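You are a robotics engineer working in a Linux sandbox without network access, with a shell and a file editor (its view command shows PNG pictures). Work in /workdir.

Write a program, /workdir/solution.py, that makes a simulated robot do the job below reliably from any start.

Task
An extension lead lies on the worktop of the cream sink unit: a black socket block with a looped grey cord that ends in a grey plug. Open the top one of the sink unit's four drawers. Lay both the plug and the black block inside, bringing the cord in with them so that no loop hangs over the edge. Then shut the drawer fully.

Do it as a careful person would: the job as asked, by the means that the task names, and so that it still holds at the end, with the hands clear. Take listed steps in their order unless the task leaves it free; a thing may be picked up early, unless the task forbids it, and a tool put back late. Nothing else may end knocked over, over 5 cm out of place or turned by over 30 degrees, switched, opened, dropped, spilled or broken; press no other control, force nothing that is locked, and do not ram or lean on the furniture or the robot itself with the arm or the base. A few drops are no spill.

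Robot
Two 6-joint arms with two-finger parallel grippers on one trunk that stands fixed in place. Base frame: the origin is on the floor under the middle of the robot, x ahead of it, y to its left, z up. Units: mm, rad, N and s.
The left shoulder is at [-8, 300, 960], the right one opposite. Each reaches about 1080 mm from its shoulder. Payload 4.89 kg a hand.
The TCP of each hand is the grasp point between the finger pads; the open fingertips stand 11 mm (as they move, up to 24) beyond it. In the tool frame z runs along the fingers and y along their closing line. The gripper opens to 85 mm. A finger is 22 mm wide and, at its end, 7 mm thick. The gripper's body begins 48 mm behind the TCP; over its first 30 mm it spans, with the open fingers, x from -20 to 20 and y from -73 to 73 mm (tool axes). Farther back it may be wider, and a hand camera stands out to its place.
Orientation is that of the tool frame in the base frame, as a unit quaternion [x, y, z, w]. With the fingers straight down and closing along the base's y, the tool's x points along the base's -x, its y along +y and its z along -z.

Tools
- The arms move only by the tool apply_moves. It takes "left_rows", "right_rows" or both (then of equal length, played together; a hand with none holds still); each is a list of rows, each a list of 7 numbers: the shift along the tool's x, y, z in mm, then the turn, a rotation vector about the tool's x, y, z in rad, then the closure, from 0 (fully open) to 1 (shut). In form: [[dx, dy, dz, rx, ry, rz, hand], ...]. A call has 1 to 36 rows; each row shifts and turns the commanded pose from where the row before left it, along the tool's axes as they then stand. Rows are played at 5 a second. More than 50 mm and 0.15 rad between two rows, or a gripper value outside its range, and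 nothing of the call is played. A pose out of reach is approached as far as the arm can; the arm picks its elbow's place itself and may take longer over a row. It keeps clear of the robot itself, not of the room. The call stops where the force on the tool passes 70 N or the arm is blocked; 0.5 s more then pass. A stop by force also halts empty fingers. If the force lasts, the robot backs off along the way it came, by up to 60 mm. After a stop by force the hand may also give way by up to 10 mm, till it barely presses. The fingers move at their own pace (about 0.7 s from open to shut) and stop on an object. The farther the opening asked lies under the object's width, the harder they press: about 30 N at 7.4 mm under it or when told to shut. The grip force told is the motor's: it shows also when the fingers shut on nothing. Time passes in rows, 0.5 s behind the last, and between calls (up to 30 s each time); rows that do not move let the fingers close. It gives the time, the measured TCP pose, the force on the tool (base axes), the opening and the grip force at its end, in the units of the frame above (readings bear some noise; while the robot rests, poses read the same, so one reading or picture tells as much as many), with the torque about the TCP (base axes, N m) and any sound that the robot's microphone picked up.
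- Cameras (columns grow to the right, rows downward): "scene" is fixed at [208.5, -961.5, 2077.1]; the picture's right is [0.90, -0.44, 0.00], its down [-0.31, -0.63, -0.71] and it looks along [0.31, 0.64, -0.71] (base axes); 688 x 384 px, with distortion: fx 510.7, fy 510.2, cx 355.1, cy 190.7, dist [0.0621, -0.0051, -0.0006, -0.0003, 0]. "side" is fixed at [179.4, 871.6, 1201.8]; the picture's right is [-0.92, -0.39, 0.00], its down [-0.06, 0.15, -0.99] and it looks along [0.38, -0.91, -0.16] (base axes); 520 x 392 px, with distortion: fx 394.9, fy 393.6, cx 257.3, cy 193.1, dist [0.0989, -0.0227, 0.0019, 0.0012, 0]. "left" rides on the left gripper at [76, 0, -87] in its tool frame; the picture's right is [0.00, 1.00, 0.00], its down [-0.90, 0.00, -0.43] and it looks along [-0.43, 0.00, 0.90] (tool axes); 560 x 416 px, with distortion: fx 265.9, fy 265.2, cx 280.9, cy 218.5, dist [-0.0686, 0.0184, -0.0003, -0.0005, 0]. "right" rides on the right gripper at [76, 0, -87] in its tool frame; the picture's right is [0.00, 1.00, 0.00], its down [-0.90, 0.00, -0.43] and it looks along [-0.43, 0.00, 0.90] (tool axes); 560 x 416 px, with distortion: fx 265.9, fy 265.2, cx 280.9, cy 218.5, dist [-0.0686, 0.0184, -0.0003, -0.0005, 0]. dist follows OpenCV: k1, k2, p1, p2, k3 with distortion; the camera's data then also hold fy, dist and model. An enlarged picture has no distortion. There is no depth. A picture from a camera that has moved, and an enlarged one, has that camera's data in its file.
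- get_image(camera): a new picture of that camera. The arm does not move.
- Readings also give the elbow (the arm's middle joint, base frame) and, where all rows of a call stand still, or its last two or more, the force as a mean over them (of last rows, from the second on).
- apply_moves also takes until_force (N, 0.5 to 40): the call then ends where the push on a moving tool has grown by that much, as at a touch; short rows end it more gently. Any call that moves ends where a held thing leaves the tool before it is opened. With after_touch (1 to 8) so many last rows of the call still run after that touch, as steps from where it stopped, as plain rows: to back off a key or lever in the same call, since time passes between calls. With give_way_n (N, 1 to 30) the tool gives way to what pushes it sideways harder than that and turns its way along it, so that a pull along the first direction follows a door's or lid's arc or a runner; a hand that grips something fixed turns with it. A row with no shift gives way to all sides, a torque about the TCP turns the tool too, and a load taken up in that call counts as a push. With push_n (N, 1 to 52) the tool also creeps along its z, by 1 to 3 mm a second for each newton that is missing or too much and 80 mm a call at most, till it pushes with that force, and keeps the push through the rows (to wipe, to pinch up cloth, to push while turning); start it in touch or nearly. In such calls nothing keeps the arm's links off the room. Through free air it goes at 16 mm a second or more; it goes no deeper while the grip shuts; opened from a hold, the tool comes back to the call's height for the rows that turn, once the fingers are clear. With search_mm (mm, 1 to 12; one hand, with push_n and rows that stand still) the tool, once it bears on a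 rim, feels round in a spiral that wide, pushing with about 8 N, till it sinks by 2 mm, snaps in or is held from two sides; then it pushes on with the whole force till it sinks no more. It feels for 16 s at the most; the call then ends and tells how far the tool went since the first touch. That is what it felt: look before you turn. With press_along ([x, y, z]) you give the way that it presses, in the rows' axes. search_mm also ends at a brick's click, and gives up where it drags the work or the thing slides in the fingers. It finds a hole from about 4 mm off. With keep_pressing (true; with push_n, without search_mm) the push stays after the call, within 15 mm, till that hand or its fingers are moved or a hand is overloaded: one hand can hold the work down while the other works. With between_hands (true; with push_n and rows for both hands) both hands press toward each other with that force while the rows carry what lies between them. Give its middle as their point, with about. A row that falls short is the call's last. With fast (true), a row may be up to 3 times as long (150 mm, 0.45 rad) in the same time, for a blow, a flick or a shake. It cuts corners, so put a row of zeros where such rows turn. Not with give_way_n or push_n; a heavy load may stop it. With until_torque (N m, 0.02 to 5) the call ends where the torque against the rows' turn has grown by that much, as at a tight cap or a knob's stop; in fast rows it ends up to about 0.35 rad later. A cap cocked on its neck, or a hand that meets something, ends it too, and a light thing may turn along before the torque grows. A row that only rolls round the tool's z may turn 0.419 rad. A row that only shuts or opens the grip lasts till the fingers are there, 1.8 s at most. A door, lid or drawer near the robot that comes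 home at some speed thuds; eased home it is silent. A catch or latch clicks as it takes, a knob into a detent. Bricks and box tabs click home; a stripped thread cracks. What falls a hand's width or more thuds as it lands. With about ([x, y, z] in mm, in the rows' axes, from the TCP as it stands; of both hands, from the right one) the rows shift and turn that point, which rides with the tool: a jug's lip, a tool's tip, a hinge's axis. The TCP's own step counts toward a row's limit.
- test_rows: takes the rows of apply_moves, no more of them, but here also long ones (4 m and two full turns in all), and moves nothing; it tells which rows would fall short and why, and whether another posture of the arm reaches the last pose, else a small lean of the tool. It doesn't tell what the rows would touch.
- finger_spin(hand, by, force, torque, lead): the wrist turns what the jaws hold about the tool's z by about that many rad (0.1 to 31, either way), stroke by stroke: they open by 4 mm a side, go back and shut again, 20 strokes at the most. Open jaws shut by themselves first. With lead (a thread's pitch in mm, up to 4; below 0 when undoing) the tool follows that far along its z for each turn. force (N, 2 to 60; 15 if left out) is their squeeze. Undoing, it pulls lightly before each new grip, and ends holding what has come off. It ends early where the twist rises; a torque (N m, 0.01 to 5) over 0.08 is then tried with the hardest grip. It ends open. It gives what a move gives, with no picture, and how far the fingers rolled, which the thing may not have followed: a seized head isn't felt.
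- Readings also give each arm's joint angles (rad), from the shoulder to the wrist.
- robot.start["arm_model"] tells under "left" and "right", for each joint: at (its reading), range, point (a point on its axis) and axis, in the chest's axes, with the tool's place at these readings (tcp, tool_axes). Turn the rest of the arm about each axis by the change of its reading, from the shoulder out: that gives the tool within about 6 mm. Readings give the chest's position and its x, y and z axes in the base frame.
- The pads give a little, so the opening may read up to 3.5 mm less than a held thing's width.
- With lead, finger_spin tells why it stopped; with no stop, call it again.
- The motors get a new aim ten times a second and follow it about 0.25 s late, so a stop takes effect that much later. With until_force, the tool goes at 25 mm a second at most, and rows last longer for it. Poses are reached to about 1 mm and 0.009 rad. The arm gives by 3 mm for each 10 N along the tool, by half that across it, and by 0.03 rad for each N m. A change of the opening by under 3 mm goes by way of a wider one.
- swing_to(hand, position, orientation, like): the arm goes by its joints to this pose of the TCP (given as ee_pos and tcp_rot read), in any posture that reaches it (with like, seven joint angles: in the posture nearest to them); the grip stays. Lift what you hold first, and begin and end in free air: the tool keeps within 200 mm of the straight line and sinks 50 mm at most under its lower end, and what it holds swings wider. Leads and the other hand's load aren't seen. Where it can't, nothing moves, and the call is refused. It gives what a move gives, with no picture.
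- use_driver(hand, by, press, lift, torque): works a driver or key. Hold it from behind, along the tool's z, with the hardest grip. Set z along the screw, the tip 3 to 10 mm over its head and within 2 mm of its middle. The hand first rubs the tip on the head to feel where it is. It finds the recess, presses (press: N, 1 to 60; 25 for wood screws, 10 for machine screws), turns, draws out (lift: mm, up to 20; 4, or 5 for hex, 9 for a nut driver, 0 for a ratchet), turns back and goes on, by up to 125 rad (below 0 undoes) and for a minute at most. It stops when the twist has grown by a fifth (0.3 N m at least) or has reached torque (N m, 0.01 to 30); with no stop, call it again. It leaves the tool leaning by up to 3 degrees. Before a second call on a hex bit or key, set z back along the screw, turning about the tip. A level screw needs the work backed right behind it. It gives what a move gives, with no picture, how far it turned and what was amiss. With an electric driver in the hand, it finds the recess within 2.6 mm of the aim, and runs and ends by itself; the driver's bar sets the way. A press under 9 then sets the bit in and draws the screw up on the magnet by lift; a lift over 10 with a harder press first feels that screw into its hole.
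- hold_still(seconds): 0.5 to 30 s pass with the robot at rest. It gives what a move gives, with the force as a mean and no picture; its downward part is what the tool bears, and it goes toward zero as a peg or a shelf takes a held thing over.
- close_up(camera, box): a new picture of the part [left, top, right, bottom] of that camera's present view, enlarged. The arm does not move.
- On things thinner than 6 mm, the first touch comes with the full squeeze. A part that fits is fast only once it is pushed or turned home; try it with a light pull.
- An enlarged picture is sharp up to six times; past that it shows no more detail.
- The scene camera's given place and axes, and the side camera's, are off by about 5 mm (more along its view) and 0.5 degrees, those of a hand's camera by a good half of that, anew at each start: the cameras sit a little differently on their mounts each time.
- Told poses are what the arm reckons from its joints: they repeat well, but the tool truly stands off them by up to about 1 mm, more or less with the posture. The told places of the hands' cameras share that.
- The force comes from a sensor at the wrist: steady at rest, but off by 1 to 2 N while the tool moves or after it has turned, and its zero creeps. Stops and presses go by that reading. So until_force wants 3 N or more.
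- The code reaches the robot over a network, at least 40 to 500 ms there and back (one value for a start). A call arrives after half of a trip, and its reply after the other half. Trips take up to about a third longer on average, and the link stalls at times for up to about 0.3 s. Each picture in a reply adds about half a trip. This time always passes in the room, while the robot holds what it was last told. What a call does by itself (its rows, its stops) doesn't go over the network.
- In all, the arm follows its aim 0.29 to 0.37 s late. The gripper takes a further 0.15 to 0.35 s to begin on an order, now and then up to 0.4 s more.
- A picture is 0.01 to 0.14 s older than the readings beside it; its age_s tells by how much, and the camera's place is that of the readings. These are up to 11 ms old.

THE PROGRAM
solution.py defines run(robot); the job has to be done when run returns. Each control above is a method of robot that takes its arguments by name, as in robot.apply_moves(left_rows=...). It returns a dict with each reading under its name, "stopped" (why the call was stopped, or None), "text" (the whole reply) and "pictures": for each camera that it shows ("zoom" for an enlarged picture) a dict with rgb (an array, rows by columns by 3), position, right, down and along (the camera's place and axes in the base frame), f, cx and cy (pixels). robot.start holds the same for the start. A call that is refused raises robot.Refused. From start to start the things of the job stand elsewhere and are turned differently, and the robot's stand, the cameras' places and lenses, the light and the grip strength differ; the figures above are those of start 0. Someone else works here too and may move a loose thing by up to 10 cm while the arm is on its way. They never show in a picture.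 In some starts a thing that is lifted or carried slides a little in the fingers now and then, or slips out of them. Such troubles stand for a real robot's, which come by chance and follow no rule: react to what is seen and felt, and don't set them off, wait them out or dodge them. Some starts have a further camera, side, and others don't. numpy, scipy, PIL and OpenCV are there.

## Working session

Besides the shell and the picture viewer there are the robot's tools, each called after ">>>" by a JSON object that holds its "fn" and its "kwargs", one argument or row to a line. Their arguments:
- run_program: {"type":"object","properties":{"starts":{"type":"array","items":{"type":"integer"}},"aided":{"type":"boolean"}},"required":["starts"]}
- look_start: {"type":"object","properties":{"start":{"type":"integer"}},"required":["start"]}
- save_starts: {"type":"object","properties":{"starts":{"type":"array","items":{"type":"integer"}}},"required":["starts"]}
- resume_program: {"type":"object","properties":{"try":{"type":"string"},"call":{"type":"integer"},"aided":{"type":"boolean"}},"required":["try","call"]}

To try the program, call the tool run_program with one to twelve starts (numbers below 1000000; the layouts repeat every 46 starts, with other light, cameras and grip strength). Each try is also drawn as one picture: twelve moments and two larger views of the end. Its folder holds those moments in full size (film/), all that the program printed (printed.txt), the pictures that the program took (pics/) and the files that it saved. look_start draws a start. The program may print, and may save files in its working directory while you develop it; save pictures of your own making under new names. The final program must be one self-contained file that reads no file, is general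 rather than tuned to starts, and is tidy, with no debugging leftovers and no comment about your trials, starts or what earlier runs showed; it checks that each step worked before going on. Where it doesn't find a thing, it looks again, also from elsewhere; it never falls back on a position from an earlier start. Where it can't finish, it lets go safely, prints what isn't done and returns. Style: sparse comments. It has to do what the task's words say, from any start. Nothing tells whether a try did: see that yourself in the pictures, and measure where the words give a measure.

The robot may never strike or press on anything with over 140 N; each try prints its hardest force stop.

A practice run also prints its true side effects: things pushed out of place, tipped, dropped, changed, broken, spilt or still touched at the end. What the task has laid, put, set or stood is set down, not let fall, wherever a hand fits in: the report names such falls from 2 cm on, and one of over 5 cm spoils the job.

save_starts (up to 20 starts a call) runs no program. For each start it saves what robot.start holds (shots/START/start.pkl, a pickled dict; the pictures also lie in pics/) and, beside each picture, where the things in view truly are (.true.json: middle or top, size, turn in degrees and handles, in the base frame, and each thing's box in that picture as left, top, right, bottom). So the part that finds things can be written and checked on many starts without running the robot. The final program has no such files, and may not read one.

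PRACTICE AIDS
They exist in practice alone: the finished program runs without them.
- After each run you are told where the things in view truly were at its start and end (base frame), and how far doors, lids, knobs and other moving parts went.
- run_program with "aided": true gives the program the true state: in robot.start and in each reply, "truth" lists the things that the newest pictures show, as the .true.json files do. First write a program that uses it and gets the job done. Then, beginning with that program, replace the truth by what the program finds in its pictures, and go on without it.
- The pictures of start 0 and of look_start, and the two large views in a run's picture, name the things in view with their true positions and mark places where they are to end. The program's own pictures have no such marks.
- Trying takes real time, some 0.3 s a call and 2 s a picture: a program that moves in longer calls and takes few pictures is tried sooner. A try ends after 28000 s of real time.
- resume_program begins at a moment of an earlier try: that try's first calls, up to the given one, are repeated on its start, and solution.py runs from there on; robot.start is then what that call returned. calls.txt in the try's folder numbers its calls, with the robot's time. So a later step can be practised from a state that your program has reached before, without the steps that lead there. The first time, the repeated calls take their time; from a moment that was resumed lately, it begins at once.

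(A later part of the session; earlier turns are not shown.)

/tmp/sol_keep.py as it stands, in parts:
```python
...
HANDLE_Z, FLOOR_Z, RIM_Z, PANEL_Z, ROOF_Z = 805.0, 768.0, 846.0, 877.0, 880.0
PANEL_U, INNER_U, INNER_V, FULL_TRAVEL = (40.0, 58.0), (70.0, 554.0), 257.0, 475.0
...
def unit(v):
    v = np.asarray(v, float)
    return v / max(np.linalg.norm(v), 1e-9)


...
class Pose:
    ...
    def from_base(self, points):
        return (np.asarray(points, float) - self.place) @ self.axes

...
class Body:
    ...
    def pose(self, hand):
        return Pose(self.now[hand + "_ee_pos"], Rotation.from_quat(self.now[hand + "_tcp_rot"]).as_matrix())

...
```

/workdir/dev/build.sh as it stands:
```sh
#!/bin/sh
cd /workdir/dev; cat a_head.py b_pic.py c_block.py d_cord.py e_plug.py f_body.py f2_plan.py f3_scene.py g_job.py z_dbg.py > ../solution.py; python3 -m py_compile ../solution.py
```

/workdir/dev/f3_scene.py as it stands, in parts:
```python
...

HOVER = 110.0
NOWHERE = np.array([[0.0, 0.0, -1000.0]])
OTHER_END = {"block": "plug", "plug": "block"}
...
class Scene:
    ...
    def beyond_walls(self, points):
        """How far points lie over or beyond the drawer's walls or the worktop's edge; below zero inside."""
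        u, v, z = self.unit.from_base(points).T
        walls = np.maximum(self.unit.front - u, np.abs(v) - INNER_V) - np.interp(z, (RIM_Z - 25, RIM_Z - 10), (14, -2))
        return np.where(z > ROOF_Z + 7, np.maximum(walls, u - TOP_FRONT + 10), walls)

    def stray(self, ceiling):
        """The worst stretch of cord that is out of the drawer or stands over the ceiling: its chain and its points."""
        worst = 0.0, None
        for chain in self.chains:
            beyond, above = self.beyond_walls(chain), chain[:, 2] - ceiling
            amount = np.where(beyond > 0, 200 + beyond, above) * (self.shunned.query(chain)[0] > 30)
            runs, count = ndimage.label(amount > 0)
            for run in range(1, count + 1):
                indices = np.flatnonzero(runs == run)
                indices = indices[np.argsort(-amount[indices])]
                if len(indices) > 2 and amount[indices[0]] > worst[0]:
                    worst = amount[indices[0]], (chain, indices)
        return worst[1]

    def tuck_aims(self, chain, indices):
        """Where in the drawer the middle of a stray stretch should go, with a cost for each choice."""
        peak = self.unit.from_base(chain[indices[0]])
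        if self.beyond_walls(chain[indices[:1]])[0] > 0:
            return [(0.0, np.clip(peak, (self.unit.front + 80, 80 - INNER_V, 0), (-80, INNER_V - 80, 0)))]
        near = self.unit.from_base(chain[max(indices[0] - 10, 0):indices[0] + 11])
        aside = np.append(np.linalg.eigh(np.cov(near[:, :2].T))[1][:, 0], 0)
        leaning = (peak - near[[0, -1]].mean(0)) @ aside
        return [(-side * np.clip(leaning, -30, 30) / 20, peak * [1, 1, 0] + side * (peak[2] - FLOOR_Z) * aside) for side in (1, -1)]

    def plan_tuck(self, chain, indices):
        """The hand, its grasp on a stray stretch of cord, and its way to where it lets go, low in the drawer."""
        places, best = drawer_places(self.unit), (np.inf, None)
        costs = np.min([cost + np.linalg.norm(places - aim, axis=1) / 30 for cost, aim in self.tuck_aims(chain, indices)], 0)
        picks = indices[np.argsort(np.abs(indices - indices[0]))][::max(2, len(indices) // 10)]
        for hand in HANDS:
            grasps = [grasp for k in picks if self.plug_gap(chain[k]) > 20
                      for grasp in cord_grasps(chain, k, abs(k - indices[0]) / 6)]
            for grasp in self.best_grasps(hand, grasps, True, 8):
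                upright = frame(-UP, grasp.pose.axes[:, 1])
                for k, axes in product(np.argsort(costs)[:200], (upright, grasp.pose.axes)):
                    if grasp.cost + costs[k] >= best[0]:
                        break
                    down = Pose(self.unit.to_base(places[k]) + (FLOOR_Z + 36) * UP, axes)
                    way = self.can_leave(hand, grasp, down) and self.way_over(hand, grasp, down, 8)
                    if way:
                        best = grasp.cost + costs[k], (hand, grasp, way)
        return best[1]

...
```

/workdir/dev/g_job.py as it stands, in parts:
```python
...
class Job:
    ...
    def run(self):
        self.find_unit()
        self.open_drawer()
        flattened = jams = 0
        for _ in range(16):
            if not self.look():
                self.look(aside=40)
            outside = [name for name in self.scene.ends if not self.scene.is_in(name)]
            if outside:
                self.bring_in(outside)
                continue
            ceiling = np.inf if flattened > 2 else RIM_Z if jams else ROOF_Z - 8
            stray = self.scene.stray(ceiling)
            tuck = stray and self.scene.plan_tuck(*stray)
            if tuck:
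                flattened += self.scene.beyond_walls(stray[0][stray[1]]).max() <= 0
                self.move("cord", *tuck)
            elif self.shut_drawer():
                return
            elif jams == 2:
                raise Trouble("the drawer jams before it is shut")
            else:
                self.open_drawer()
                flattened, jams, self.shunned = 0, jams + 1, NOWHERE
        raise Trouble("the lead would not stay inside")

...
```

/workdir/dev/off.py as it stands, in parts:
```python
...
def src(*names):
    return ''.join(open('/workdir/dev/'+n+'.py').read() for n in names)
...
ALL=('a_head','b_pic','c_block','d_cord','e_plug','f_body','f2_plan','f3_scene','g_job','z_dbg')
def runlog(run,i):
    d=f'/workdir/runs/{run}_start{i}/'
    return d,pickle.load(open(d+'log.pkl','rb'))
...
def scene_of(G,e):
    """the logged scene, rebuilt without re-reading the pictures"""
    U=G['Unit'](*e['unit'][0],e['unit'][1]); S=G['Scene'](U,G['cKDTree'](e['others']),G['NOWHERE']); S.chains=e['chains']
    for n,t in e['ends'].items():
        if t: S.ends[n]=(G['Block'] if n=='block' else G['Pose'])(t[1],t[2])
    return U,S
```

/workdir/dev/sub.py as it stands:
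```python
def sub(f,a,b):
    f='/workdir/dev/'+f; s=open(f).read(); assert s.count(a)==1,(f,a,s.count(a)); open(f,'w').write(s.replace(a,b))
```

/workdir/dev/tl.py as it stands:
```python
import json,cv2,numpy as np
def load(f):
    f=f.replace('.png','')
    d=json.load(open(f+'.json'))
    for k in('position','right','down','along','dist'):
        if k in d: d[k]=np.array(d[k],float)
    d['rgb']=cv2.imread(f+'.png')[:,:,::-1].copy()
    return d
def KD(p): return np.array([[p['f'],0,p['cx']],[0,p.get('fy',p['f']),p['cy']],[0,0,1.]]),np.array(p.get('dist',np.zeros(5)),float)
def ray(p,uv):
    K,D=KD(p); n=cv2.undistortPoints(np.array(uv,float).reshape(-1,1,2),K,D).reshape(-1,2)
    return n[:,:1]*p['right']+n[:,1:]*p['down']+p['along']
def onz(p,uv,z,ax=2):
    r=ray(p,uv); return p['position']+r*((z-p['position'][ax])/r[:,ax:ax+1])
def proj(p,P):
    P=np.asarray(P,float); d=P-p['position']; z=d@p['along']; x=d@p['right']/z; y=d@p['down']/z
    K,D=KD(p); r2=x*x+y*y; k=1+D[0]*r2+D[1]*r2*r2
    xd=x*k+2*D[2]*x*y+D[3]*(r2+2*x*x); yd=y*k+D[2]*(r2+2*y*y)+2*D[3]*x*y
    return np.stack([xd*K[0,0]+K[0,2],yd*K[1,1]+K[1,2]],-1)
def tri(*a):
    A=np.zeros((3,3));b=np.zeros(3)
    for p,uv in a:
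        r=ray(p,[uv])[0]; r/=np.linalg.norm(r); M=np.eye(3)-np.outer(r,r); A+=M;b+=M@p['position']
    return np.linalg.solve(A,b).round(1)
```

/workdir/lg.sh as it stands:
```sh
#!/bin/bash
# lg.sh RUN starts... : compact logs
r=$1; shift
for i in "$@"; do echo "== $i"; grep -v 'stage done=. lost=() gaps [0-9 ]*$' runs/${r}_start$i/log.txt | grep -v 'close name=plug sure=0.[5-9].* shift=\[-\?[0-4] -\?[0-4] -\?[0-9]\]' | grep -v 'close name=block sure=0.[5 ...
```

View /workdir/v/m.png

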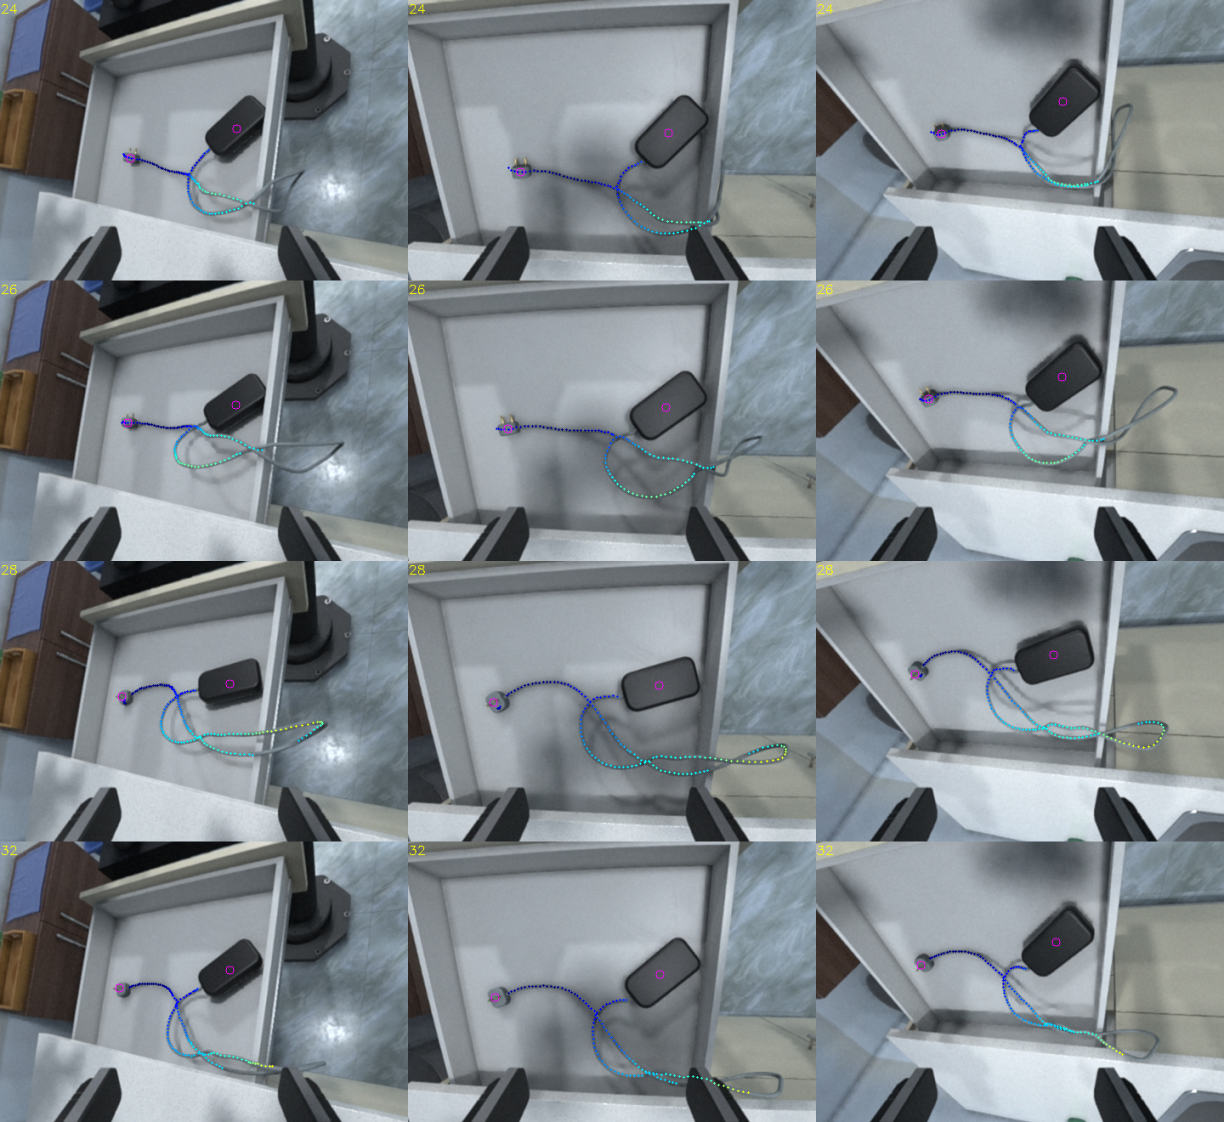

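```bash
cd /workdir/dev && python3 - <<'EOF'
from sub import sub
sub('f3_scene.py','''        """The worst stretch of cord that is out of the drawer or stands over the ceiling: its chain and its points."""
        worst = 0.0, None
        for chain in self.chains:
            beyond, above = self.beyond_walls(chain), chain[:, 2] - ceiling
''','''        """The chain and points of the worst stretch out of the drawer or over the ceiling, which is lower by the walls."""
        worst = 0.0, None
        for chain in self.chains:
            beyond = self.beyond_walls(chain)
            above = chain[:, 2] - ceiling + 30 * (beyond > -BY_WALL)
''')
sub('f3_scene.py','''    def tuck_aims(self, chain, indices):''','''    def tuck_aims(self, chain, indices, inset):''')
sub('f3_scene.py','''        if self.beyond_walls(chain[indices[:1]])[0] > 0:
            return [(0.0, np.clip(peak, (self.unit.front + 80, 80 - INNER_V, 0), (-80, INNER_V - 80, 0)))]
''','''        if self.beyond_walls(chain[indices[:1]])[0] > -BY_WALL:
            return [(0.0, np.clip(peak, (self.unit.front + inset, inset - INNER_V, 0), (-0.7 * inset, INNER_V - inset, 0)))]
''')
sub('f3_scene.py','''    def plan_tuck(self, chain, indices):''','''    def plan_tuck(self, chain, indices, inset):''')
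sub('f3_scene.py','self.tuck_aims(chain, indices)]','self.tuck_aims(chain, indices, inset)]')
sub('f3_scene.py','HOVER = 110.0\n','HOVER, BY_WALL = 110.0, 20.0\n')
sub('g_job.py','''        flattened = jams = 0
        for _ in range(16):''','''        tucks = flattened = jams = 0
        for _ in range(24):''')
sub('g_job.py','''            ceiling = np.inf if flattened > 2 else RIM_Z if jams else ROOF_Z - 8
            stray = self.scene.stray(ceiling)
            tuck = stray and self.scene.plan_tuck(*stray)
            if tuck:
''','''            ceiling = np.inf if flattened > 3 else RIM_Z if jams else ROOF_Z - 8
            stray = self.scene.stray(ceiling)
            tuck = stray and self.scene.plan_tuck(*stray, inset=min(110 + 45 * tucks, 230))
            if tuck:
                tucks += 1
''')
EOF
./build.sh; cat > t44.py <<'EOF'
# t44.py RUN start:look ... : stray + tuck plan on logged scenes
from off import *
exec(src(*ALL[:-1]))
np.set_printoptions(precision=0,suppress=True,linewidth=200)
run=sys.argv[1]
for a in sys.argv[2:]:
    i,k=map(int,a.split(':'))
    d,L=runlog(run,i); e=[e for e in L if e['what']=='look'][k]
    U,S=scene_of(globals(),e); s=S.stray(ROOF_Z-8); t=time.time()
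    r=s and S.plan_tuck(*s,float(os.environ.get('IN',110)))
    print(a,s and (U.from_base(s[0][s[1][0]]),len(s[1])),r and (r[0],U.from_base(r[1].pose.place),U.from_base(r[2][-1].place)),'%.1f'%(time.time()-t))
EOF
python3 t44.py 021 128:23 128:24 128:25 128:26 128:27 128:29 128:31 128:33 128:34 82:10 82:11 82:12
python3 - <<'EOF'
# how often would the last look of finished runs now ask for a tuck
from off import *
exec(src(*ALL[:-1]))
np.set_printoptions(precision=0,suppress=True,linewidth=200)
n=0
for d in sorted(glob.glob('/workdir/runs/01[6-9]_*')+glob.glob('/workdir/runs/021_*')):
    if not os.path.exists(d+'/log.pkl'): continue
    L=pickle.load(open(d+'/log.pkl','rb'))
    if L[-1]['what']!='shut' or L[-1]['kw']['travel']>4.5: continue
    e=[e for e in L if e['what']=='look'][-1]; U,S=scene_of(globals(),e); s=S.stray(ROOF_Z-8); n+=1
    if s: print(d[-12:],U.from_base(s[0][s[1][0]]),len(s[1]),U.front)
print(n)
EOF
```

```text
128:23 (array([-92., 324., 836.]), 14) ('left', array([-92., 324., 846.]), array([-72., 150., 804.])) 0.7
128:24 (array([-56., 260., 854.]), 5) ('left', array([-56., 265., 878.]), array([-72., 150., 804.])) 0.4
128:25 (array([-103.,  285.,  840.]), 11) ('left', array([-67., 266., 873.]), array([-102.,  150.,  804.])) 0.7
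128:26 (array([-117.,  263.,  848.]), 5) ('left', array([-117.,  251.,  872.]), array([-102.,  150.,  804.])) 0.4
128:27 (array([-129.,  289.,  845.]), 5) ('left', array([-129.,  289.,  855.]), array([-132.,  135.,  804.])) 0.4
128:29 (array([-131.,  357.,  877.]), 28) ('left', array([-124.,  346.,  869.]), array([-132.,  150.,  804.])) 1.4
128:31 (array([-28., 272., 856.]), 6) ('left', array([-42., 270., 879.]), array([-72., 150., 804.])) 0.4
128:33 (array([-33., 306., 913.]), 12) ('left', array([-33., 304., 923.]), array([-72., 150., 804.])) 0.5
128:34 None None 0.0
82:10 (array([ 55., 493., 914.]), 5) ('left', array([ 55., 493., 938.]), array([-87., 150., 804.])) 0.2
82:11 (array([-182.,   63.,  895.]), 21) ('left', array([-182.,   63.,  905.]), array([-297.,   15.,  804.])) 0.9
82:12 None None 0.0
s/018_start4 [-403.  200.  857.] 5 -393.71516833042256
/019_start50 [-395.  185.  856.] 4 -393.1728381648089
/019_start87 [-163.  253.  857.] 13 -392.5534011502017
43
```

>>> {"fn": "run_program", "kwargs": {
  "starts": [62,64,65,66,68,69,70,71,72,73,74,75],
  "aided": true
}}

```text
start 62: the program ran to its end; ended at 168 s after 68 calls; force stops 0; side effects: none; picture: runs/022_start62/film.png
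truly, at the start (base frame, mm): top sink unit drawer middle [925.0, -39.0, 787.0], slid to 0.0 (shut 0.0, open 475.0); extension plug middle [994.0, -21.0, 932.0], turned 15.0 degrees; extension block middle [973.0, 233.0, 938.0], turned 13.0 degrees
truly, at the end (base frame, mm): top sink unit drawer middle [925.0, -39.0, 787.0], slid to -0.0 (shut 0.0, open 475.0); extension plug middle [900.0, -198.0, 789.0], turned 5.0 degrees; extension block middle [910.0, 44.0, 795.0], turned 23.0 degrees
truly, parts that move: top sink unit drawer slides from 0 (shut) to 475 (open) mm: 0 at the start, 0 to 461.1 on the way, -0 at the end; soap pump slides from 0 (shut) to 13 (open) mm: -0 at the start, -0 to -0 on the way, -0 at the end; second sink unit drawer slides from 0 (shut) to 475 (open) mm: 0 at the start, 0 to 0 on the way, 0 at the end; third sink unit drawer slides from 0 (shut) to 475 (open) mm: 0 at the start, 0 to 0 on the way, 0 at the end; extension block switch turns from -10 (shut) to 10 (open) degrees: -10 at the start, -10 to -10 on the way, -10 at the end

start 64: the program ran to its end; ended at 157 s after 67 calls; force stops 0; side effects: none; picture: runs/022_start64/film.png
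truly, at the start (base frame, mm): top sink unit drawer middle [924.0, -139.0, 787.0], slid to 0.0 (shut 0.0, open 475.0); extension plug middle [982.0, -157.0, 931.0], turned 119.0 degrees; extension block middle [906.0, 82.0, 938.0], turned 112.0 degrees
truly, at the end (base frame, mm): top sink unit drawer middle [924.0, -139.0, 787.0], slid to 0.0 (shut 0.0, open 475.0); extension plug middle [962.0, -310.0, 789.0], turned 114.0 degrees; extension block middle [913.0, -67.0, 798.0], turned 103.0 degrees
truly, parts that move: top sink unit drawer slides from 0 (shut) to 475 (open) mm: 0 at the start, 0 to 442.2 on the way, 0 at the end; extension block switch turns from -10 (shut) to 10 (open) degrees: -10 at the start, -10 to -10 on the way, -10 at the end; second sink unit drawer slides from 0 (shut) to 475 (open) mm: 0 at the start, 0 to 0 on the way, 0 at the end; third sink unit drawer slides from 0 (shut) to 475 (open) mm: 0 at the start, 0 to 0 on the way, 0 at the end; soap pump slides from 0 (shut) to 13 (open) mm: -0 at the start, -0 to -0 on the way, -0 at the end

start 65: the program ran to its end; ended at 161 s after 67 calls; force stops 0; side effects: none; picture: runs/022_start65/film.png
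truly, at the start (base frame, mm): top sink unit drawer middle [1025.0, -139.0, 787.0], slid to 0.0 (shut 0.0, open 475.0); extension plug middle [1085.0, -250.0, 927.0], turned 75.0 degrees; extension block middle [1036.0, 338.0, 946.0], turned -171.0 degrees
truly, at the end (base frame, mm): top sink unit drawer middle [1025.0, -139.0, 787.0], slid to 0.0 (shut 0.0, open 475.0); extension plug middle [934.0, -300.0, 784.0], turned 26.0 degrees; extension block middle [1001.0, 25.0, 801.0], turned -175.0 degrees
truly, parts that move: top sink unit drawer slides from 0 (shut) to 475 (open) mm: 0 at the start, 0 to 463.6 on the way, 0 at the end; second sink unit drawer slides from 0 (shut) to 475 (open) mm: 0 at the start, 0 to 0 on the way, 0 at the end; third sink unit drawer slides from 0 (shut) to 475 (open) mm: 0 at the start, 0 to 0 on the way, 0 at the end; extension block switch turns from -10 (shut) to 10 (open) degrees: -10 at the start, -10 to -10 on the way, -10 at the end; tap spout turns from 0 (shut) to 60 (open) degrees: 0 at the start, 0 to 0 on the way, 0 at the end; soap pump slides from 0 (shut) to 13 (open) mm: -0 at the start, -0 to -0 on the way, -0 at the end; tap lever turns from 0 (shut) to 40 (open) degrees: -0 at the start, -0 to -0 on the way, -0 at the end

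start 66: the program ran to its end; ended at 170 s after 66 calls; force stops 0; side effects: none; picture: runs/022_start66/film.png
truly, at the start (base frame, mm): top sink unit drawer middle [925.0, -139.0, 787.0], slid to 0.0 (shut 0.0, open 475.0); extension plug middle [1062.0, -372.0, 930.0], turned -82.0 degrees; extension block middle [967.0, 18.0, 938.0], turned 6.0 degrees
truly, at the end (base frame, mm): top sink unit drawer middle [925.0, -139.0, 787.0], slid to -0.0 (shut 0.0, open 475.0); extension plug middle [847.0, -350.0, 788.0], turned -123.0 degrees; extension block middle [962.0, 11.0, 796.0], turned -23.0 degrees
truly, parts that move: top sink unit drawer slides from 0 (shut) to 475 (open) mm: 0 at the start, 0 to 461.2 on the way, -0 at the end; second sink unit drawer slides from 0 (shut) to 475 (open) mm: 0 at the start, 0 to 0 on the way, 0 at the end; extension block switch turns from -10 (shut) to 10 (open) degrees: -10 at the start, -10 to -10 on the way, -10 at the end; third sink unit drawer slides from 0 (shut) to 475 (open) mm: 0 at the start, 0 to 0 on the way, 0 at the end; soap pump slides from 0 (shut) to 13 (open) mm: -0 at the start, -0 to -0 on the way, -0 at the end

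start 68: the program ran to its end; ended at 239 s after 107 calls; force stops 0; side effects: none; picture: runs/022_start68/film.png
truly, at the start (base frame, mm): top sink unit drawer middle [975.0, -89.0, 787.0], slid to 0.0 (shut 0.0, open 475.0); extension plug middle [803.0, -95.0, 933.0], turned -29.0 degrees; extension block middle [944.0, 164.0, 941.0], turned 114.0 degrees
truly, at the end (base frame, mm): top sink unit drawer middle [975.0, -89.0, 787.0], slid to -0.0 (shut 0.0, open 475.0); extension plug middle [821.0, -318.0, 790.0], turned -40.0 degrees; extension block middle [1000.0, -98.0, 797.0], turned 93.0 degrees
truly, parts that move: top sink unit drawer slides from 0 (shut) to 475 (open) mm: 0 at the start, 0 to 462.6 on the way, -0 at the end; extension block switch turns from -10 (shut) to 10 (open) degrees: -10 at the start, -10 to -10 on the way, -10 at the end; second sink unit drawer slides from 0 (shut) to 475 (open) mm: 0 at the start, 0 to 0 on the way, 0 at the end; third sink unit drawer slides from 0 (shut) to 475 (open) mm: 0 at the start, 0 to 0 on the way, 0 at the end; soap pump slides from 0 (shut) to 13 (open) mm: -0 at the start, -0 to -0 on the way, -0 at the end

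start 69: the program ran to its end; ended at 164 s after 66 calls; force stops 0; side effects: none; picture: runs/022_start69/film.png
truly, at the start (base frame, mm): top sink unit drawer middle [875.0, -289.0, 787.0], slid to 0.0 (shut 0.0, open 475.0); extension plug middle [962.0, -437.0, 931.0], turned -64.0 degrees; extension block middle [742.0, -191.0, 933.0], turned 33.0 degrees
truly, at the end (base frame, mm): top sink unit drawer middle [875.0, -289.0, 787.0], slid to 0.0 (shut 0.0, open 475.0); extension plug middle [813.0, -407.0, 788.0], turned -110.0 degrees; extension block middle [810.0, -106.0, 790.0], turned -6.0 degrees
truly, parts that move: top sink unit drawer slides from 0 (shut) to 475 (open) mm: 0 at the start, 0 to 311.3 on the way, 0 at the end; extension block switch turns from -10 (shut) to 10 (open) degrees: -10 at the start, -10 to -10 on the way, -10 at the end; second sink unit drawer slides from 0 (shut) to 475 (open) mm: 0 at the start, 0 to 0 on the way, 0 at the end; third sink unit drawer slides from 0 (shut) to 475 (open) mm: 0 at the start, 0 to 0 on the way, 0 at the end; soap pump slides from 0 (shut) to 13 (open) mm: -0 at the start, -0 to -0 on the way, -0 at the end

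start 70: the program ran to its end; ended at 153 s after 64 calls; force stops 0; side effects: none; picture: runs/022_start70/film.png
truly, at the start (base frame, mm): top sink unit drawer middle [1035.0, 202.0, 787.0], slid to 0.0 (shut 0.0, open 475.0); extension plug middle [881.0, 100.0, 940.0], turned 83.0 degrees; extension block middle [857.0, 302.0, 939.0], turned -46.0 degrees; extension lead middle [811.0, 286.0, 947.0]
truly, at the end (base frame, mm): top sink unit drawer middle [1035.0, 202.0, 787.0], slid to 0.0 (shut 0.0, open 475.0); extension plug middle [1164.0, 110.0, 797.0], turned 114.0 degrees; extension block middle [1045.0, 272.0, 796.0], turned -18.0 degrees
truly, parts that move: top sink unit drawer slides from 0 (shut) to 475 (open) mm: 0 at the start, 0 to 463.5 on the way, 0 at the end; extension block switch turns from -10 (shut) to 10 (open) degrees: -8.1 at the start, -8.1 to -4.5 on the way, -4.5 at the end; second sink unit drawer slides from 0 (shut) to 475 (open) mm: 0 at the start, 0 to 0 on the way, 0 at the end; third sink unit drawer slides from 0 (shut) to 475 (open) mm: 0 at the start, 0 to 0 on the way, 0 at the end; soap pump slides from 0 (shut) to 13 (open) mm: -0 at the start, -0 to -0 on the way, -0 at the end

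start 71: the program ran to its end; ended at 177 s after 66 calls; force stops 0; side effects: none; picture: runs/022_start71/film.png
truly, at the start (base frame, mm): top sink unit drawer middle [975.0, 11.0, 787.0], slid to 0.0 (shut 0.0, open 475.0); extension plug middle [941.0, -120.0, 930.0], turned -89.0 degrees; extension block middle [854.0, 53.0, 933.0], turned 106.0 degrees; extension block switch middle [841.0, 97.0, 959.0], turned to -10.0 degrees (shut -10.0, open 10.0)
truly, at the end (base frame, mm): top sink unit drawer middle [975.0, 11.0, 787.0], slid to 0.0 (shut 0.0, open 475.0); extension plug middle [924.0, -82.0, 788.0], turned -109.0 degrees; extension block middle [897.0, 116.0, 790.0], turned 91.0 degrees
truly, parts that move: top sink unit drawer slides from 0 (shut) to 475 (open) mm: 0 at the start, 0 to 460.9 on the way, 0 at the end; extension block switch turns from -10 (shut) to 10 (open) degrees: -10 at the start, -10 to -10 on the way, -10 at the end; second sink unit drawer slides from 0 (shut) to 475 (open) mm: 0 at the start, 0 to 0 on the way, 0 at the end; third sink unit drawer slides from 0 (shut) to 475 (open) mm: 0 at the start, 0 to 0 on the way, 0 at the end; soap pump slides from 0 (shut) to 13 (open) mm: -0 at the start, -0 to -0 on the way, -0 at the end

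start 72: the program ran to its end; ended at 220 s after 97 calls; force stops 0; side effects: none; picture: runs/022_start72/film.png
truly, at the start (base frame, mm): top sink unit drawer middle [925.0, -39.0, 787.0], slid to 0.0 (shut 0.0, open 475.0); extension plug middle [1039.0, -90.0, 931.0], turned -61.0 degrees; extension block middle [848.0, 296.0, 935.0], turned 27.0 degrees
truly, at the end (base frame, mm): top sink unit drawer middle [925.0, -39.0, 787.0], slid to -0.0 (shut 0.0, open 475.0); extension plug middle [983.0, -143.0, 788.0], turned -109.0 degrees; extension block middle [989.0, 111.0, 792.0], turned 30.0 degrees
truly, parts that move: top sink unit drawer slides from 0 (shut) to 475 (open) mm: 0 at the start, 0 to 462.2 on the way, -0 at the end; second sink unit drawer slides from 0 (shut) to 475 (open) mm: 0 at the start, 0 to 0 on the way, 0 at the end; extension block switch turns from -10 (shut) to 10 (open) degrees: -10 at the start, -10 to -10 on the way, -10 at the end; third sink unit drawer slides from 0 (shut) to 475 (open) mm: 0 at the start, 0 to 0 on the way, 0 at the end; soap pump slides from 0 (shut) to 13 (open) mm: -0 at the start, -0 to -0 on the way, -0 at the end

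start 73: the program ran to its end; ended at 156 s after 67 calls; force stops 0; side effects: none; picture: runs/022_start73/film.png
truly, at the start (base frame, mm): top sink unit drawer middle [825.0, -39.0, 787.0], slid to 0.0 (shut 0.0, open 475.0); extension plug middle [879.0, -236.0, 930.0], turned 109.0 degrees; extension block middle [737.0, 60.0, 939.0], turned 165.0 degrees; extension block switch middle [690.0, 70.0, 962.0], turned to -10.0 degrees (shut -10.0, open 10.0); extension lead middle [804.0, 76.0, 918.0]
truly, at the end (base frame, mm): top sink unit drawer middle [825.0, -39.0, 787.0], slid to 0.0 (shut 0.0, open 475.0); extension plug middle [742.0, -220.0, 787.0], turned 74.0 degrees; extension block middle [785.0, 80.0, 798.0], turned 134.0 degrees
truly, parts that move: top sink unit drawer slides from 0 (shut) to 475 (open) mm: 0 at the start, 0 to 362.3 on the way, 0 at the end; extension block switch turns from -10 (shut) to 10 (open) degrees: -10 at the start, -10 to -10 on the way, -10 at the end; second sink unit drawer slides from 0 (shut) to 475 (open) mm: 0 at the start, 0 to 0 on the way, 0 at the end; third sink unit drawer slides from 0 (shut) to 475 (open) mm: 0 at the start, 0 to 0 on the way, 0 at the end; soap pump slides from 0 (shut) to 13 (open) mm: -0 at the start, -0 to -0 on the way, -0 at the end

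start 74: the program ran to its end; ended at 162 s after 65 calls; force stops 0; side effects: none; picture: runs/022_start74/film.png
truly, at the start (base frame, mm): top sink unit drawer middle [825.0, 61.0, 787.0], slid to 0.0 (shut 0.0, open 475.0); extension plug middle [744.0, -145.0, 930.0], turned 18.0 degrees; extension block middle [900.0, 86.0, 940.0], turned 11.0 degrees
truly, at the end (base frame, mm): top sink unit drawer middle [825.0, 61.0, 787.0], slid to 0.0 (shut 0.0, open 475.0); extension plug middle [739.0, -126.0, 788.0], turned 42.0 degrees; extension block middle [803.0, 151.0, 797.0], turned 34.0 degrees
truly, parts that move: top sink unit drawer slides from 0 (shut) to 475 (open) mm: 0 at the start, 0 to 364.3 on the way, 0 at the end; second sink unit drawer slides from 0 (shut) to 475 (open) mm: 0 at the start, 0 to 0 on the way, 0 at the end; third sink unit drawer slides from 0 (shut) to 475 (open) mm: 0 at the start, 0 to 0 on the way, 0 at the end; soap pump slides from 0 (shut) to 13 (open) mm: -0 at the start, -0 to -0 on the way, -0 at the end; extension block switch turns from -10 (shut) to 10 (open) degrees: -7.3 at the start, -7.3 to -7.3 on the way, -7.3 at the end

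start 75: the program ran to its end; ended at 181 s after 67 calls; force stops 0; side effects: none; picture: runs/022_start75/film.png
truly, at the start (base frame, mm): top sink unit drawer middle [875.0, -89.0, 787.0], slid to 0.0 (shut 0.0, open 475.0); extension plug middle [789.0, -50.0, 930.0], turned -108.0 degrees; extension block middle [878.0, 175.0, 943.0], turned 4.0 degrees
truly, at the end (base frame, mm): top sink unit drawer middle [875.0, -89.0, 787.0], slid to -0.0 (shut 0.0, open 475.0); extension plug middle [851.0, -225.0, 788.0], turned -78.0 degrees; extension block middle [854.0, 16.0, 801.0], turned 26.0 degrees
truly, parts that move: top sink unit drawer slides from 0 (shut) to 475 (open) mm: 0 at the start, 0 to 413.9 on the way, -0 at the end; second sink unit drawer slides from 0 (shut) to 475 (open) mm: 0 at the start, 0 to 0 on the way, 0 at the end; extension block switch turns from -10 (shut) to 10 (open) degrees: -10 at the start, -10 to -10 on the way, -10 at the end; third sink unit drawer slides from 0 (shut) to 475 (open) mm: 0 at the start, 0 to 0 on the way, 0 at the end; soap pump slides from 0 (shut) to 13 (open) mm: -0 at the start, -0 to -0 on the way, -0 at the end
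```

```bash
cd /workdir/dev && python3 - <<'EOF'
from off import *
exec(src(*ALL[:-1]))
np.set_printoptions(precision=0,suppress=True,linewidth=200)
first=True; out=[]
for d in sorted(glob.glob('/workdir/runs/01[89]_*')+glob.glob('/workdir/runs/02[12]_*')):
    if not os.path.exists(d+'/log.pkl'): continue
    L=pickle.load(open(d+'/log.pkl','rb'))
    if L[-1]['what']!='shut' or L[-1]['kw']['travel']>4.5: continue
    e=[e for e in L if e['what']=='look'][-1]; U,S=scene_of(globals(),e)
    T={t['name']:t for t in e['truth']}; l=T.get('extension lead')
    if first and l: print(l); first=False
    c=np.vstack(S.chains); q=U.from_base(c)
    out.append((len(c)*8,d[-11:],int(S.beyond_walls(c).max()),int(q[:,2].max()),int(q[:,0].max()),l and int(l['top_z'])))
for o in sorted(out)[:14]: print(o)
print(len(out))
EOF
cd ..; ./lg.sh 022 68 72 | grep -v "stage done=. lost=() " | cut -c1-175
```

```text
{'name': 'extension lead', 'centre': [398.0, 144.0, 807.0], 'corners': [[347.0, -149.0, 777.0], [367.0, -163.0, 779.0], [411.0, 312.0, 786.0], [351.0, 301.0, 771.0]], 'top_z': 840.0}
(688, '022_start69', -28, 795, 42, 798)
(784, '022_start68', -18, 807, -53, 811)
(824, '018_start44', -18, 809, -80, 810)
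(824, '019_start48', -19, 816, 35, 818)
(864, '018_start43', -32, 849, -51, 850)
(864, '022_start75', -30, 801, -35, 799)
(872, '019_start50', 3, 860, -41, 859)
(872, '019_start53', -19, 790, -3, 793)
(896, '022_start65', -70, 792, -14, 794)
(920, '019_start49', -16, 805, 27, 805)
(944, '022_start66', -30, 789, -44, 798)
(952, '/018_start4', 11, 860, -81, 864)
(968, '022_start62', -27, 842, -59, 845)
(976, '018_start45', -18, 834, -15, 837)
44
== 68
 34 opened travel=461 hand=left twist=[90 0 0] TRUE out460.7
 44 look level=910 sure=b0.60 p0.91 at=([215 253 940] [80 -8 937]) cord=568 top=952 TRUE [214 253 941] [74 -6 933] top953 out460.7
 44 plan cost=3.48 moves=((left block 2.97 72 13 [-151 102 791]) (right plug 0.00 40 0.00 [-294 -165 794])) 
 73 take there=True short=(0.12 -0.36) want=(72 40) gaps 72 40 
 73 clear shift=[0 0 0] gaps 72 40 
 73 feed length=219 room=209 rise=70 back=0 first=50 second=30 gaps 72 40 
 91 down hand=left z=0.41 gaps 72 40 
 95 down hand=right z=-0.34 gaps 72 40 
110 look level=768 sure=b0.58 p0.87 at=([-150 89 799] [-299 -167 796]) cord=848 top=849 TRUE [-150 89 800] [-302 -162 790] top854 out460.7
122 cord name=cord width=8 hand=left at=[-125 260 873] to=[-116 165 804] cost=1.21 gaps 32 85 
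129 take there=True short=(8.05) want=(8) gaps 13 85 
   row 3 (left hand): forcei l([-2 1 -0] [-126 263 864])
   row 1 (left hand): forcei l([-1 3 0] [-125 262 865])
132 moved off=[0 2 -8] gaps 13 85 
146 look level=768 sure=b0.60 p0.88 at=([-149 89 799] [-299 -167 797]) cord=864 top=851 TRUE [-151 89 800] [-302 -162 790] top854 out461.0
160 cord name=cord width=8 hand=left at=[-97 255 872] to=[-86 120 804] cost=1.20 gaps 32 85 
167 take there=True short=(2.07) want=(8) gaps 6 85 
177 moved off=[1 -1 -0] gaps 6 85 
191 look level=768 sure=b0.54 p0.60 at=([-183 -9 797] [-363 -231 797]) cord=800 top=807 TRUE [-183 -9 798] [-370 -232 790] top811 out461.1
   row 11 (left hand): force l([-3 0 -0] [12 -1 806])
   TEXT heard: click 
232 shut travel=-0.82 force=(-2.60 0.40 -0.20) gaps 20 85 TRUE out-0.0
== 72
 33 opened travel=463 hand=left twist=[90 0 0] TRUE out461.9
 41 look level=910 sure=b0.71 p0.85 at=([168 333 935] [364 -55 936]) cord=696 top=936 TRUE [167 335 935] [358 -51 931] top941 out461.9
 41 plan cost=inf moves=None 
 41 plan cost=inf moves=None 
 41 plan cost=2.48 moves=((left block 0.05 72 1.21 [-148 150 785])) 
 69 take there=True short=(-0.55) want=(72) gaps 72 85 
 69 clear shift=[0 0 0] gaps 72 85 
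 82 down hand=left z=-0.54 gaps 72 85 
 97 look level=768 sure=b0.65 p0.48 at=([-153 149 793] None) cord=632 top=945 TRUE [-153 150 794] [285 -78 926] out461.9
113 look level=910 sure=b0.65 p0.82 at=([-153 149 793] [289 -85 934]) cord=1160 top=960 TRUE [-153 150 794] [285 -78 926] out461.9
113 plan cost=4.32 moves=((right plug 1.60 40 48 [-118 -90 791])) 
130 close name=plug sure=0.55 shift=[6 4 0] turn=[0 0 0] 
138 take there=True short=(-0.56) want=(40) gaps 85 45 
138 clear shift=[0 0 0] gaps 85 45 
152 down hand=right z=3.60 gaps 85 42 
167 look level=768 sure=b0.66 p0.91 at=([-155 149 792] [-164 -103 796]) cord=1016 top=796 TRUE [-155 150 792] [-164 -101 788] out461.9
   TEXT heard: click 
   row 11 (left hand): force l([-4 1 1] [10 -0 804])
211 shut travel=1.14 force=(-4.20 0.70 0.90) gaps 22 85 TRUE out-0.0
```

```bash
cd /workdir/dev && cat b_pic.py | sed -n '1,135p;200,274p'
```

```text
# ---------------------------------------------------------------- pictures

CAMERA_AT = np.array([76.3, 0.0, -86.5])
CAMERA_AXES = np.array([[0.0, 1.0, 0.0], [-0.9029, 0.0, -0.4299], [-0.4299, 0.0, 0.9029]])
FINGER_OUTLINE = np.array([(-0.33, 0.13), (-0.30, 0.30), (-0.40, 0.57), (-0.37, 0.62), (0.0, 0.62),
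                           (0.0, 1.2), (-1.5, 1.2), (-1.5, 0.52), (-0.98, 0.43), (-0.76, 0.42),
                           (-0.55, 0.17), (-0.46, 0.13)])


class Picture:
    """A hand camera's picture; slack is the camera's offset on its mount (turn, shift)."""

    def __init__(self, data, hand, slack=np.zeros(6)):
        self.hand = hand
        self.rgb = np.asarray(data["rgb"])
        self.height, self.width = self.rgb.shape[:2]
        self.focal = np.array([data["f"], data.get("fy", data["f"])], float)
        self.middle = np.array([data["cx"], data["cy"]], float)
        self.dist = np.array(data.get("dist", np.zeros(5)), float)
        axes = np.array([data["right"], data["down"], data["along"]], float)
        self.told = np.array(data["position"], float), Rotation.from_matrix(axes).as_matrix()
        self.correct(slack)
        self.grey = cv2.GaussianBlur(self.rgb.astype(np.float32).mean(2), (0, 0), 0.7)
        self.grey /= max(np.percentile(self.grey[:self.height * 2 // 3], 90), 1.0)
        self.log = np.log(self.grey + 0.07)
        self.ground = self.tint = None
        self.free = np.ones(self.grey.shape, np.uint8)
        for side in (1, -1):
            outline = FINGER_OUTLINE * [side, 1]
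            cv2.fillPoly(self.free, [np.round(self.pixel(outline)).astype(np.int32)], 0)

    def leave_out(self, middles, radii):
        for middle, radius in zip(middles, radii):
            depth = self.depth(middle)
            if depth > radius and np.linalg.norm(middle - self.place) < 2.2 * depth:
                size = 1.3 * radius * self.focal[0] * np.linalg.norm(middle - self.place) / depth ** 2
                cv2.circle(self.free, tuple(int(k) for k in self.project(middle)), int(size), 0, -1)

    def balance(self, sink_unit):
        """Marks the light ground, worktop and drawer, and maps how much cooler than it each pixel is, shade aside.

        The grey plug and cord come to a tint of about 1.
        """
        px = np.mgrid[:self.height:2, :self.width:2][::-1].reshape(2, -1).T
        top, rim = (sink_unit.from_base(self.at_height(px, z)) for z in (TOP_Z, RIM_Z))
        ground = (within(top, (TOP_FRONT, TOP_BACK - 20), (TOP_END + 4, SINK_V[0] - 5))
                  | within(rim, (sink_unit.front, PANEL_U[0]), (-INNER_V - 6, INNER_V + 6)))
        ground = ground.reshape((self.height + 1) // 2, -1).astype(np.uint8)
        self.ground = cv2.resize(ground, (self.width, self.height)) * self.free
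        colour = np.log(cv2.GaussianBlur(self.rgb.astype(np.float32), (0, 0), 0.8) + 1)
        tint = (colour[..., 1:].mean(2) - colour[..., 0] + 0.03 * self.log) / 0.05
        tint -= np.median(tint[self.ground > 0] if self.ground.any() else tint)
        self.tint = tint * np.clip((self.grey - 0.1) / 0.15, 0, 1)

    def correct(self, slack):
        place, axes = self.told
        self.place = place + axes.T @ slack[3:]
        self.axes = Rotation.from_rotvec(slack[:3]).as_matrix() @ axes

    def pixel(self, xy):
        x, y = xy[..., 0], xy[..., 1]
        k1, k2, p1, p2 = self.dist[:4]
        r2 = np.minimum(x * x + y * y, 4.0)
        radial = 1 + k1 * r2 + k2 * r2 * r2
        bent = np.stack([x * radial + 2 * p1 * x * y + p2 * (r2 + 2 * x * x),
                         y * radial + 2 * p2 * x * y + p1 * (r2 + 2 * y * y)], -1)
        return bent * self.focal + self.middle

    def depth(self, points):
        return (points - self.place) @ self.axes[2]

    def project(self, points):
        local = (points - self.place) @ self.axes.T
        return self.pixel(local[..., :2] / np.maximum(local[..., 2:], 1.0))

    def rays(self, px):
        matrix = np.array([[self.focal[0], 0, self.middle[0]], [0, self.focal[1], self.middle[1]], [0, 0, 1]])
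        xy = cv2.undistortPoints(np.array(px, float).reshape(-1, 1, 2), matrix, self.dist).reshape(-1, 2)
        return np.column_stack([xy, np.ones(len(xy))]) @ self.axes

    def at_height(self, px, z):
        rays = self.rays(px)
        return self.place + rays * ((z - self.place[2]) / np.minimum(rays[:, 2:], -1e-3))

    def inside(self, px, margin=2):
        return ((px >= margin) & (px <= np.array([self.width, self.height]) - 1 - margin)).all(-1)

    def shows(self, px, margin=2):
        return self.inside(px, margin) & (sample(self.free, px) > 0)

    def edge_near(self, px, normals, reach):
        """Offset along each normal to the steepest rise in brightness, and that rise per pixel."""
        steps = np.arange(-reach - 1.0, reach + 1.01, 0.5)
        along = normals[:, ::-1] * [1, -1]
        line = px[:, None] + steps[:, None] * normals[:, None]
        profile = sum(sample(self.grey, line + k * along[:, None]) for k in (-1, 0, 1)) / 3
        slope = profile[:, 2:] - profile[:, :-2]
        best = np.argmax(slope[:, 1:-1], 1) + 1
        rows = np.arange(len(px))
        a, b, c = (slope[rows, best + k] for k in (-1, 0, 1))
        shift = np.clip(0.5 * (a - c) / np.minimum(a - 2 * b + c, -1e-6), -0.5, 0.5)
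        return steps[best + 1] + 0.5 * shift, b / (profile[rows, best + 1] + 0.035)


# ---------------------------------------------------------------- the sink unit

def edge_points(lines):
    """Points along lines (from, to, count, side) with steps along them and to their bright side."""
    points, ahead, bright = [], [], []
    for a, b, count, side in lines:
        a, b = np.array(a, float), np.array(b, float)
        points.append(np.linspace(a, b, count))
        ahead.append(np.tile(unit(b - a), (count, 1)))
        bright.append(np.tile(np.array(side, float), (count, 1)))
    return np.vstack(points), np.vstack(ahead), np.vstack(bright)


UNIT_LINES = [
    ((TOP_FRONT, TOP_END + 20, TOP_Z), (TOP_FRONT, 900, TOP_Z), 60, (1, 0, 0)),
    ((TOP_FRONT + 20, TOP_END, TOP_Z), (TOP_BACK - 20, TOP_END, TOP_Z), 40, (0, 1, 0)),
    ((SINK_U[0] + 30, SINK_V[0], TOP_Z), (SINK_U[1] - 30, SINK_V[0], TOP_Z), 30, (0, -1, 0)),
    ((SINK_U[0], SINK_V[0] + 30, TOP_Z), (SINK_U[0], SINK_V[1] - 60, TOP_Z), 30, (-1, 0, 0)),
    ((SINK_U[1], SINK_V[0] + 30, TOP_Z), (SINK_U[1], SINK_V[1] - 60, TOP_Z), 20, (1, 0, 0)),
    ((TOP_BACK, TOP_END + 20, TOP_Z), (TOP_BACK, SINK_V[0] - 30, TOP_Z), 30, (-1, 0, 0)),
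]
FINGER_LINES = [line for s in (1, -1) for line in (
    ((-11, 42.5 * s, -20), (-11, 42.5 * s, 4), 10, (-1, -s, 0)),
    ((-6, 42.5 * s, 11), (5, 42.5 * s, 11), 6, (0, -s, 1)),
    ((9.8, 44.5 * s, 9.8), (9.8, 47.5 * s, 9.8), 4, (1, 0, 1)))]


class Unit(Pose):
    """The sink unit with its top drawer out by travel."""

    middle = np.array([800.0, 0.0])
    offsets = (np.arange(size) - size / 2) * cell
    x, y = np.meshgrid(offsets + middle[0], offsets + middle[1])
    plane = np.stack([x, y, np.full_like(x, TOP_Z)], -1)
    slopes, seen = np.zeros((size, size, 2), np.float32), np.zeros((size, size), np.float32)
    for picture in pictures:
        px = picture.project(plane)
        valid = cv2.erode(picture.shows(px).astype(np.uint8), np.ones((7, 7)))
        view = cv2.GaussianBlur(sample(picture.log, px), (0, 0), 1.2)
        slope = np.stack(np.gradient(view)[::-1], -1)
        slopes += slope / (np.linalg.norm(slope, axis=2, keepdims=True) + 0.04) * valid[..., None]
        seen += valid
    slopes /= np.maximum(seen, 1)[..., None]
    points, _, bright = edge_points([(a, b, int(np.linalg.norm(np.subtract(a, b)) / cell), side)
                                     for a, b, _, side in UNIT_LINES])
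    best = (-np.inf, None)
    for yaw in np.arange(-80, 80.1, 1.25):
        axes = turn(UP, yaw)[:2, :2]
        cells = np.round(points[:, :2] @ axes.T / cell).astype(int) + size // 2
        normals = bright[:, :2] @ axes.T
        score = 0
        for k in (0, 1):
            kernel = np.zeros((size + 1, size + 1), np.float32)
            np.add.at(kernel, (cells[:, 1], cells[:, 0]), normals[:, k])
            score = score + cv2.filter2D(slopes[..., k], -1, kernel, borderType=cv2.BORDER_CONSTANT)
        cell_at = np.unravel_index(np.argmax(score), score.shape)
        if score[cell_at] > best[0]:
            best = (score[cell_at], Unit(x[cell_at], y[cell_at], yaw))
    return best[1]


def fit_unit(pictures, guess, slack):
    """Refines the unit's pose and both cameras' slack on the unit's and the open fingers' edges."""
    unit_edges, finger_edges = edge_points(UNIT_LINES), edge_points(FINGER_LINES)
    spread = np.tile([0.005] * 3 + [3.0] * 3, 2)

    def projected(values, picture, on_fingers, points):
        own = values[3:9] if picture.hand == "left" else values[9:]
        picture.correct(own)
        if on_fingers:
            place, axes = picture.told
            return picture.project(place + (points - CAMERA_AT) @ CAMERA_AXES.T @ axes)
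        return picture.project(Unit(*values[:3]).to_base(points))

    def misfit(values, matches):
        gaps = [((projected(values, picture, on_fingers, points) - found) * normals).sum(1) * weight
                for picture, on_fingers, points, found, normals, weight in matches]
        gaps = np.concatenate(gaps)
        return np.concatenate([gaps / (1 + gaps ** 2) ** 0.375, 2 * values[3:] / spread])

    values = np.concatenate([guess.pose, slack["left"], slack["right"]])
    for reach in (10, 6, 3, 2):
        matches, expected = [], 0
        for picture in pictures:
            for on_fingers, (points, ahead, bright) in ((False, unit_edges), (True, finger_edges)):
                px, on, off = (projected(values, picture, on_fingers, p)
                               for p in (points, points + ahead, points + bright))
                normals = (on - px)[:, ::-1] * [1, -1]
                normals *= np.sign((normals * (off - px)).sum(1, keepdims=True))
                normals /= np.linalg.norm(normals, axis=1, keepdims=True) + 1e-9
                offset, rise = picture.edge_near(px, normals, reach * (1.5 if on_fingers else 1))
                shown = picture.inside(px, 8) if on_fingers else picture.shows(px, 8)
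                good = shown & (rise > 0.025)
                expected += shown.sum()
                if good.any():
                    weight = np.minimum(rise[good] / 0.08, 1)
                    matches.append((picture, on_fingers, points[good],
                                    (px + offset[:, None] * normals)[good], normals[good], weight))
        if not matches:
            return guess, slack, 0.0
        fit = least_squares(misfit, values, x_scale=np.r_[3, 3, 0.3, spread], args=(matches,), max_nfev=15)
        values = fit.x
    share = (np.abs(misfit(values, matches)[:-12]) < 0.7).sum() / max(expected, 1)
    return Unit(*values[:3], guess.travel), {"left": values[3:9], "right": values[9:]}, share
```

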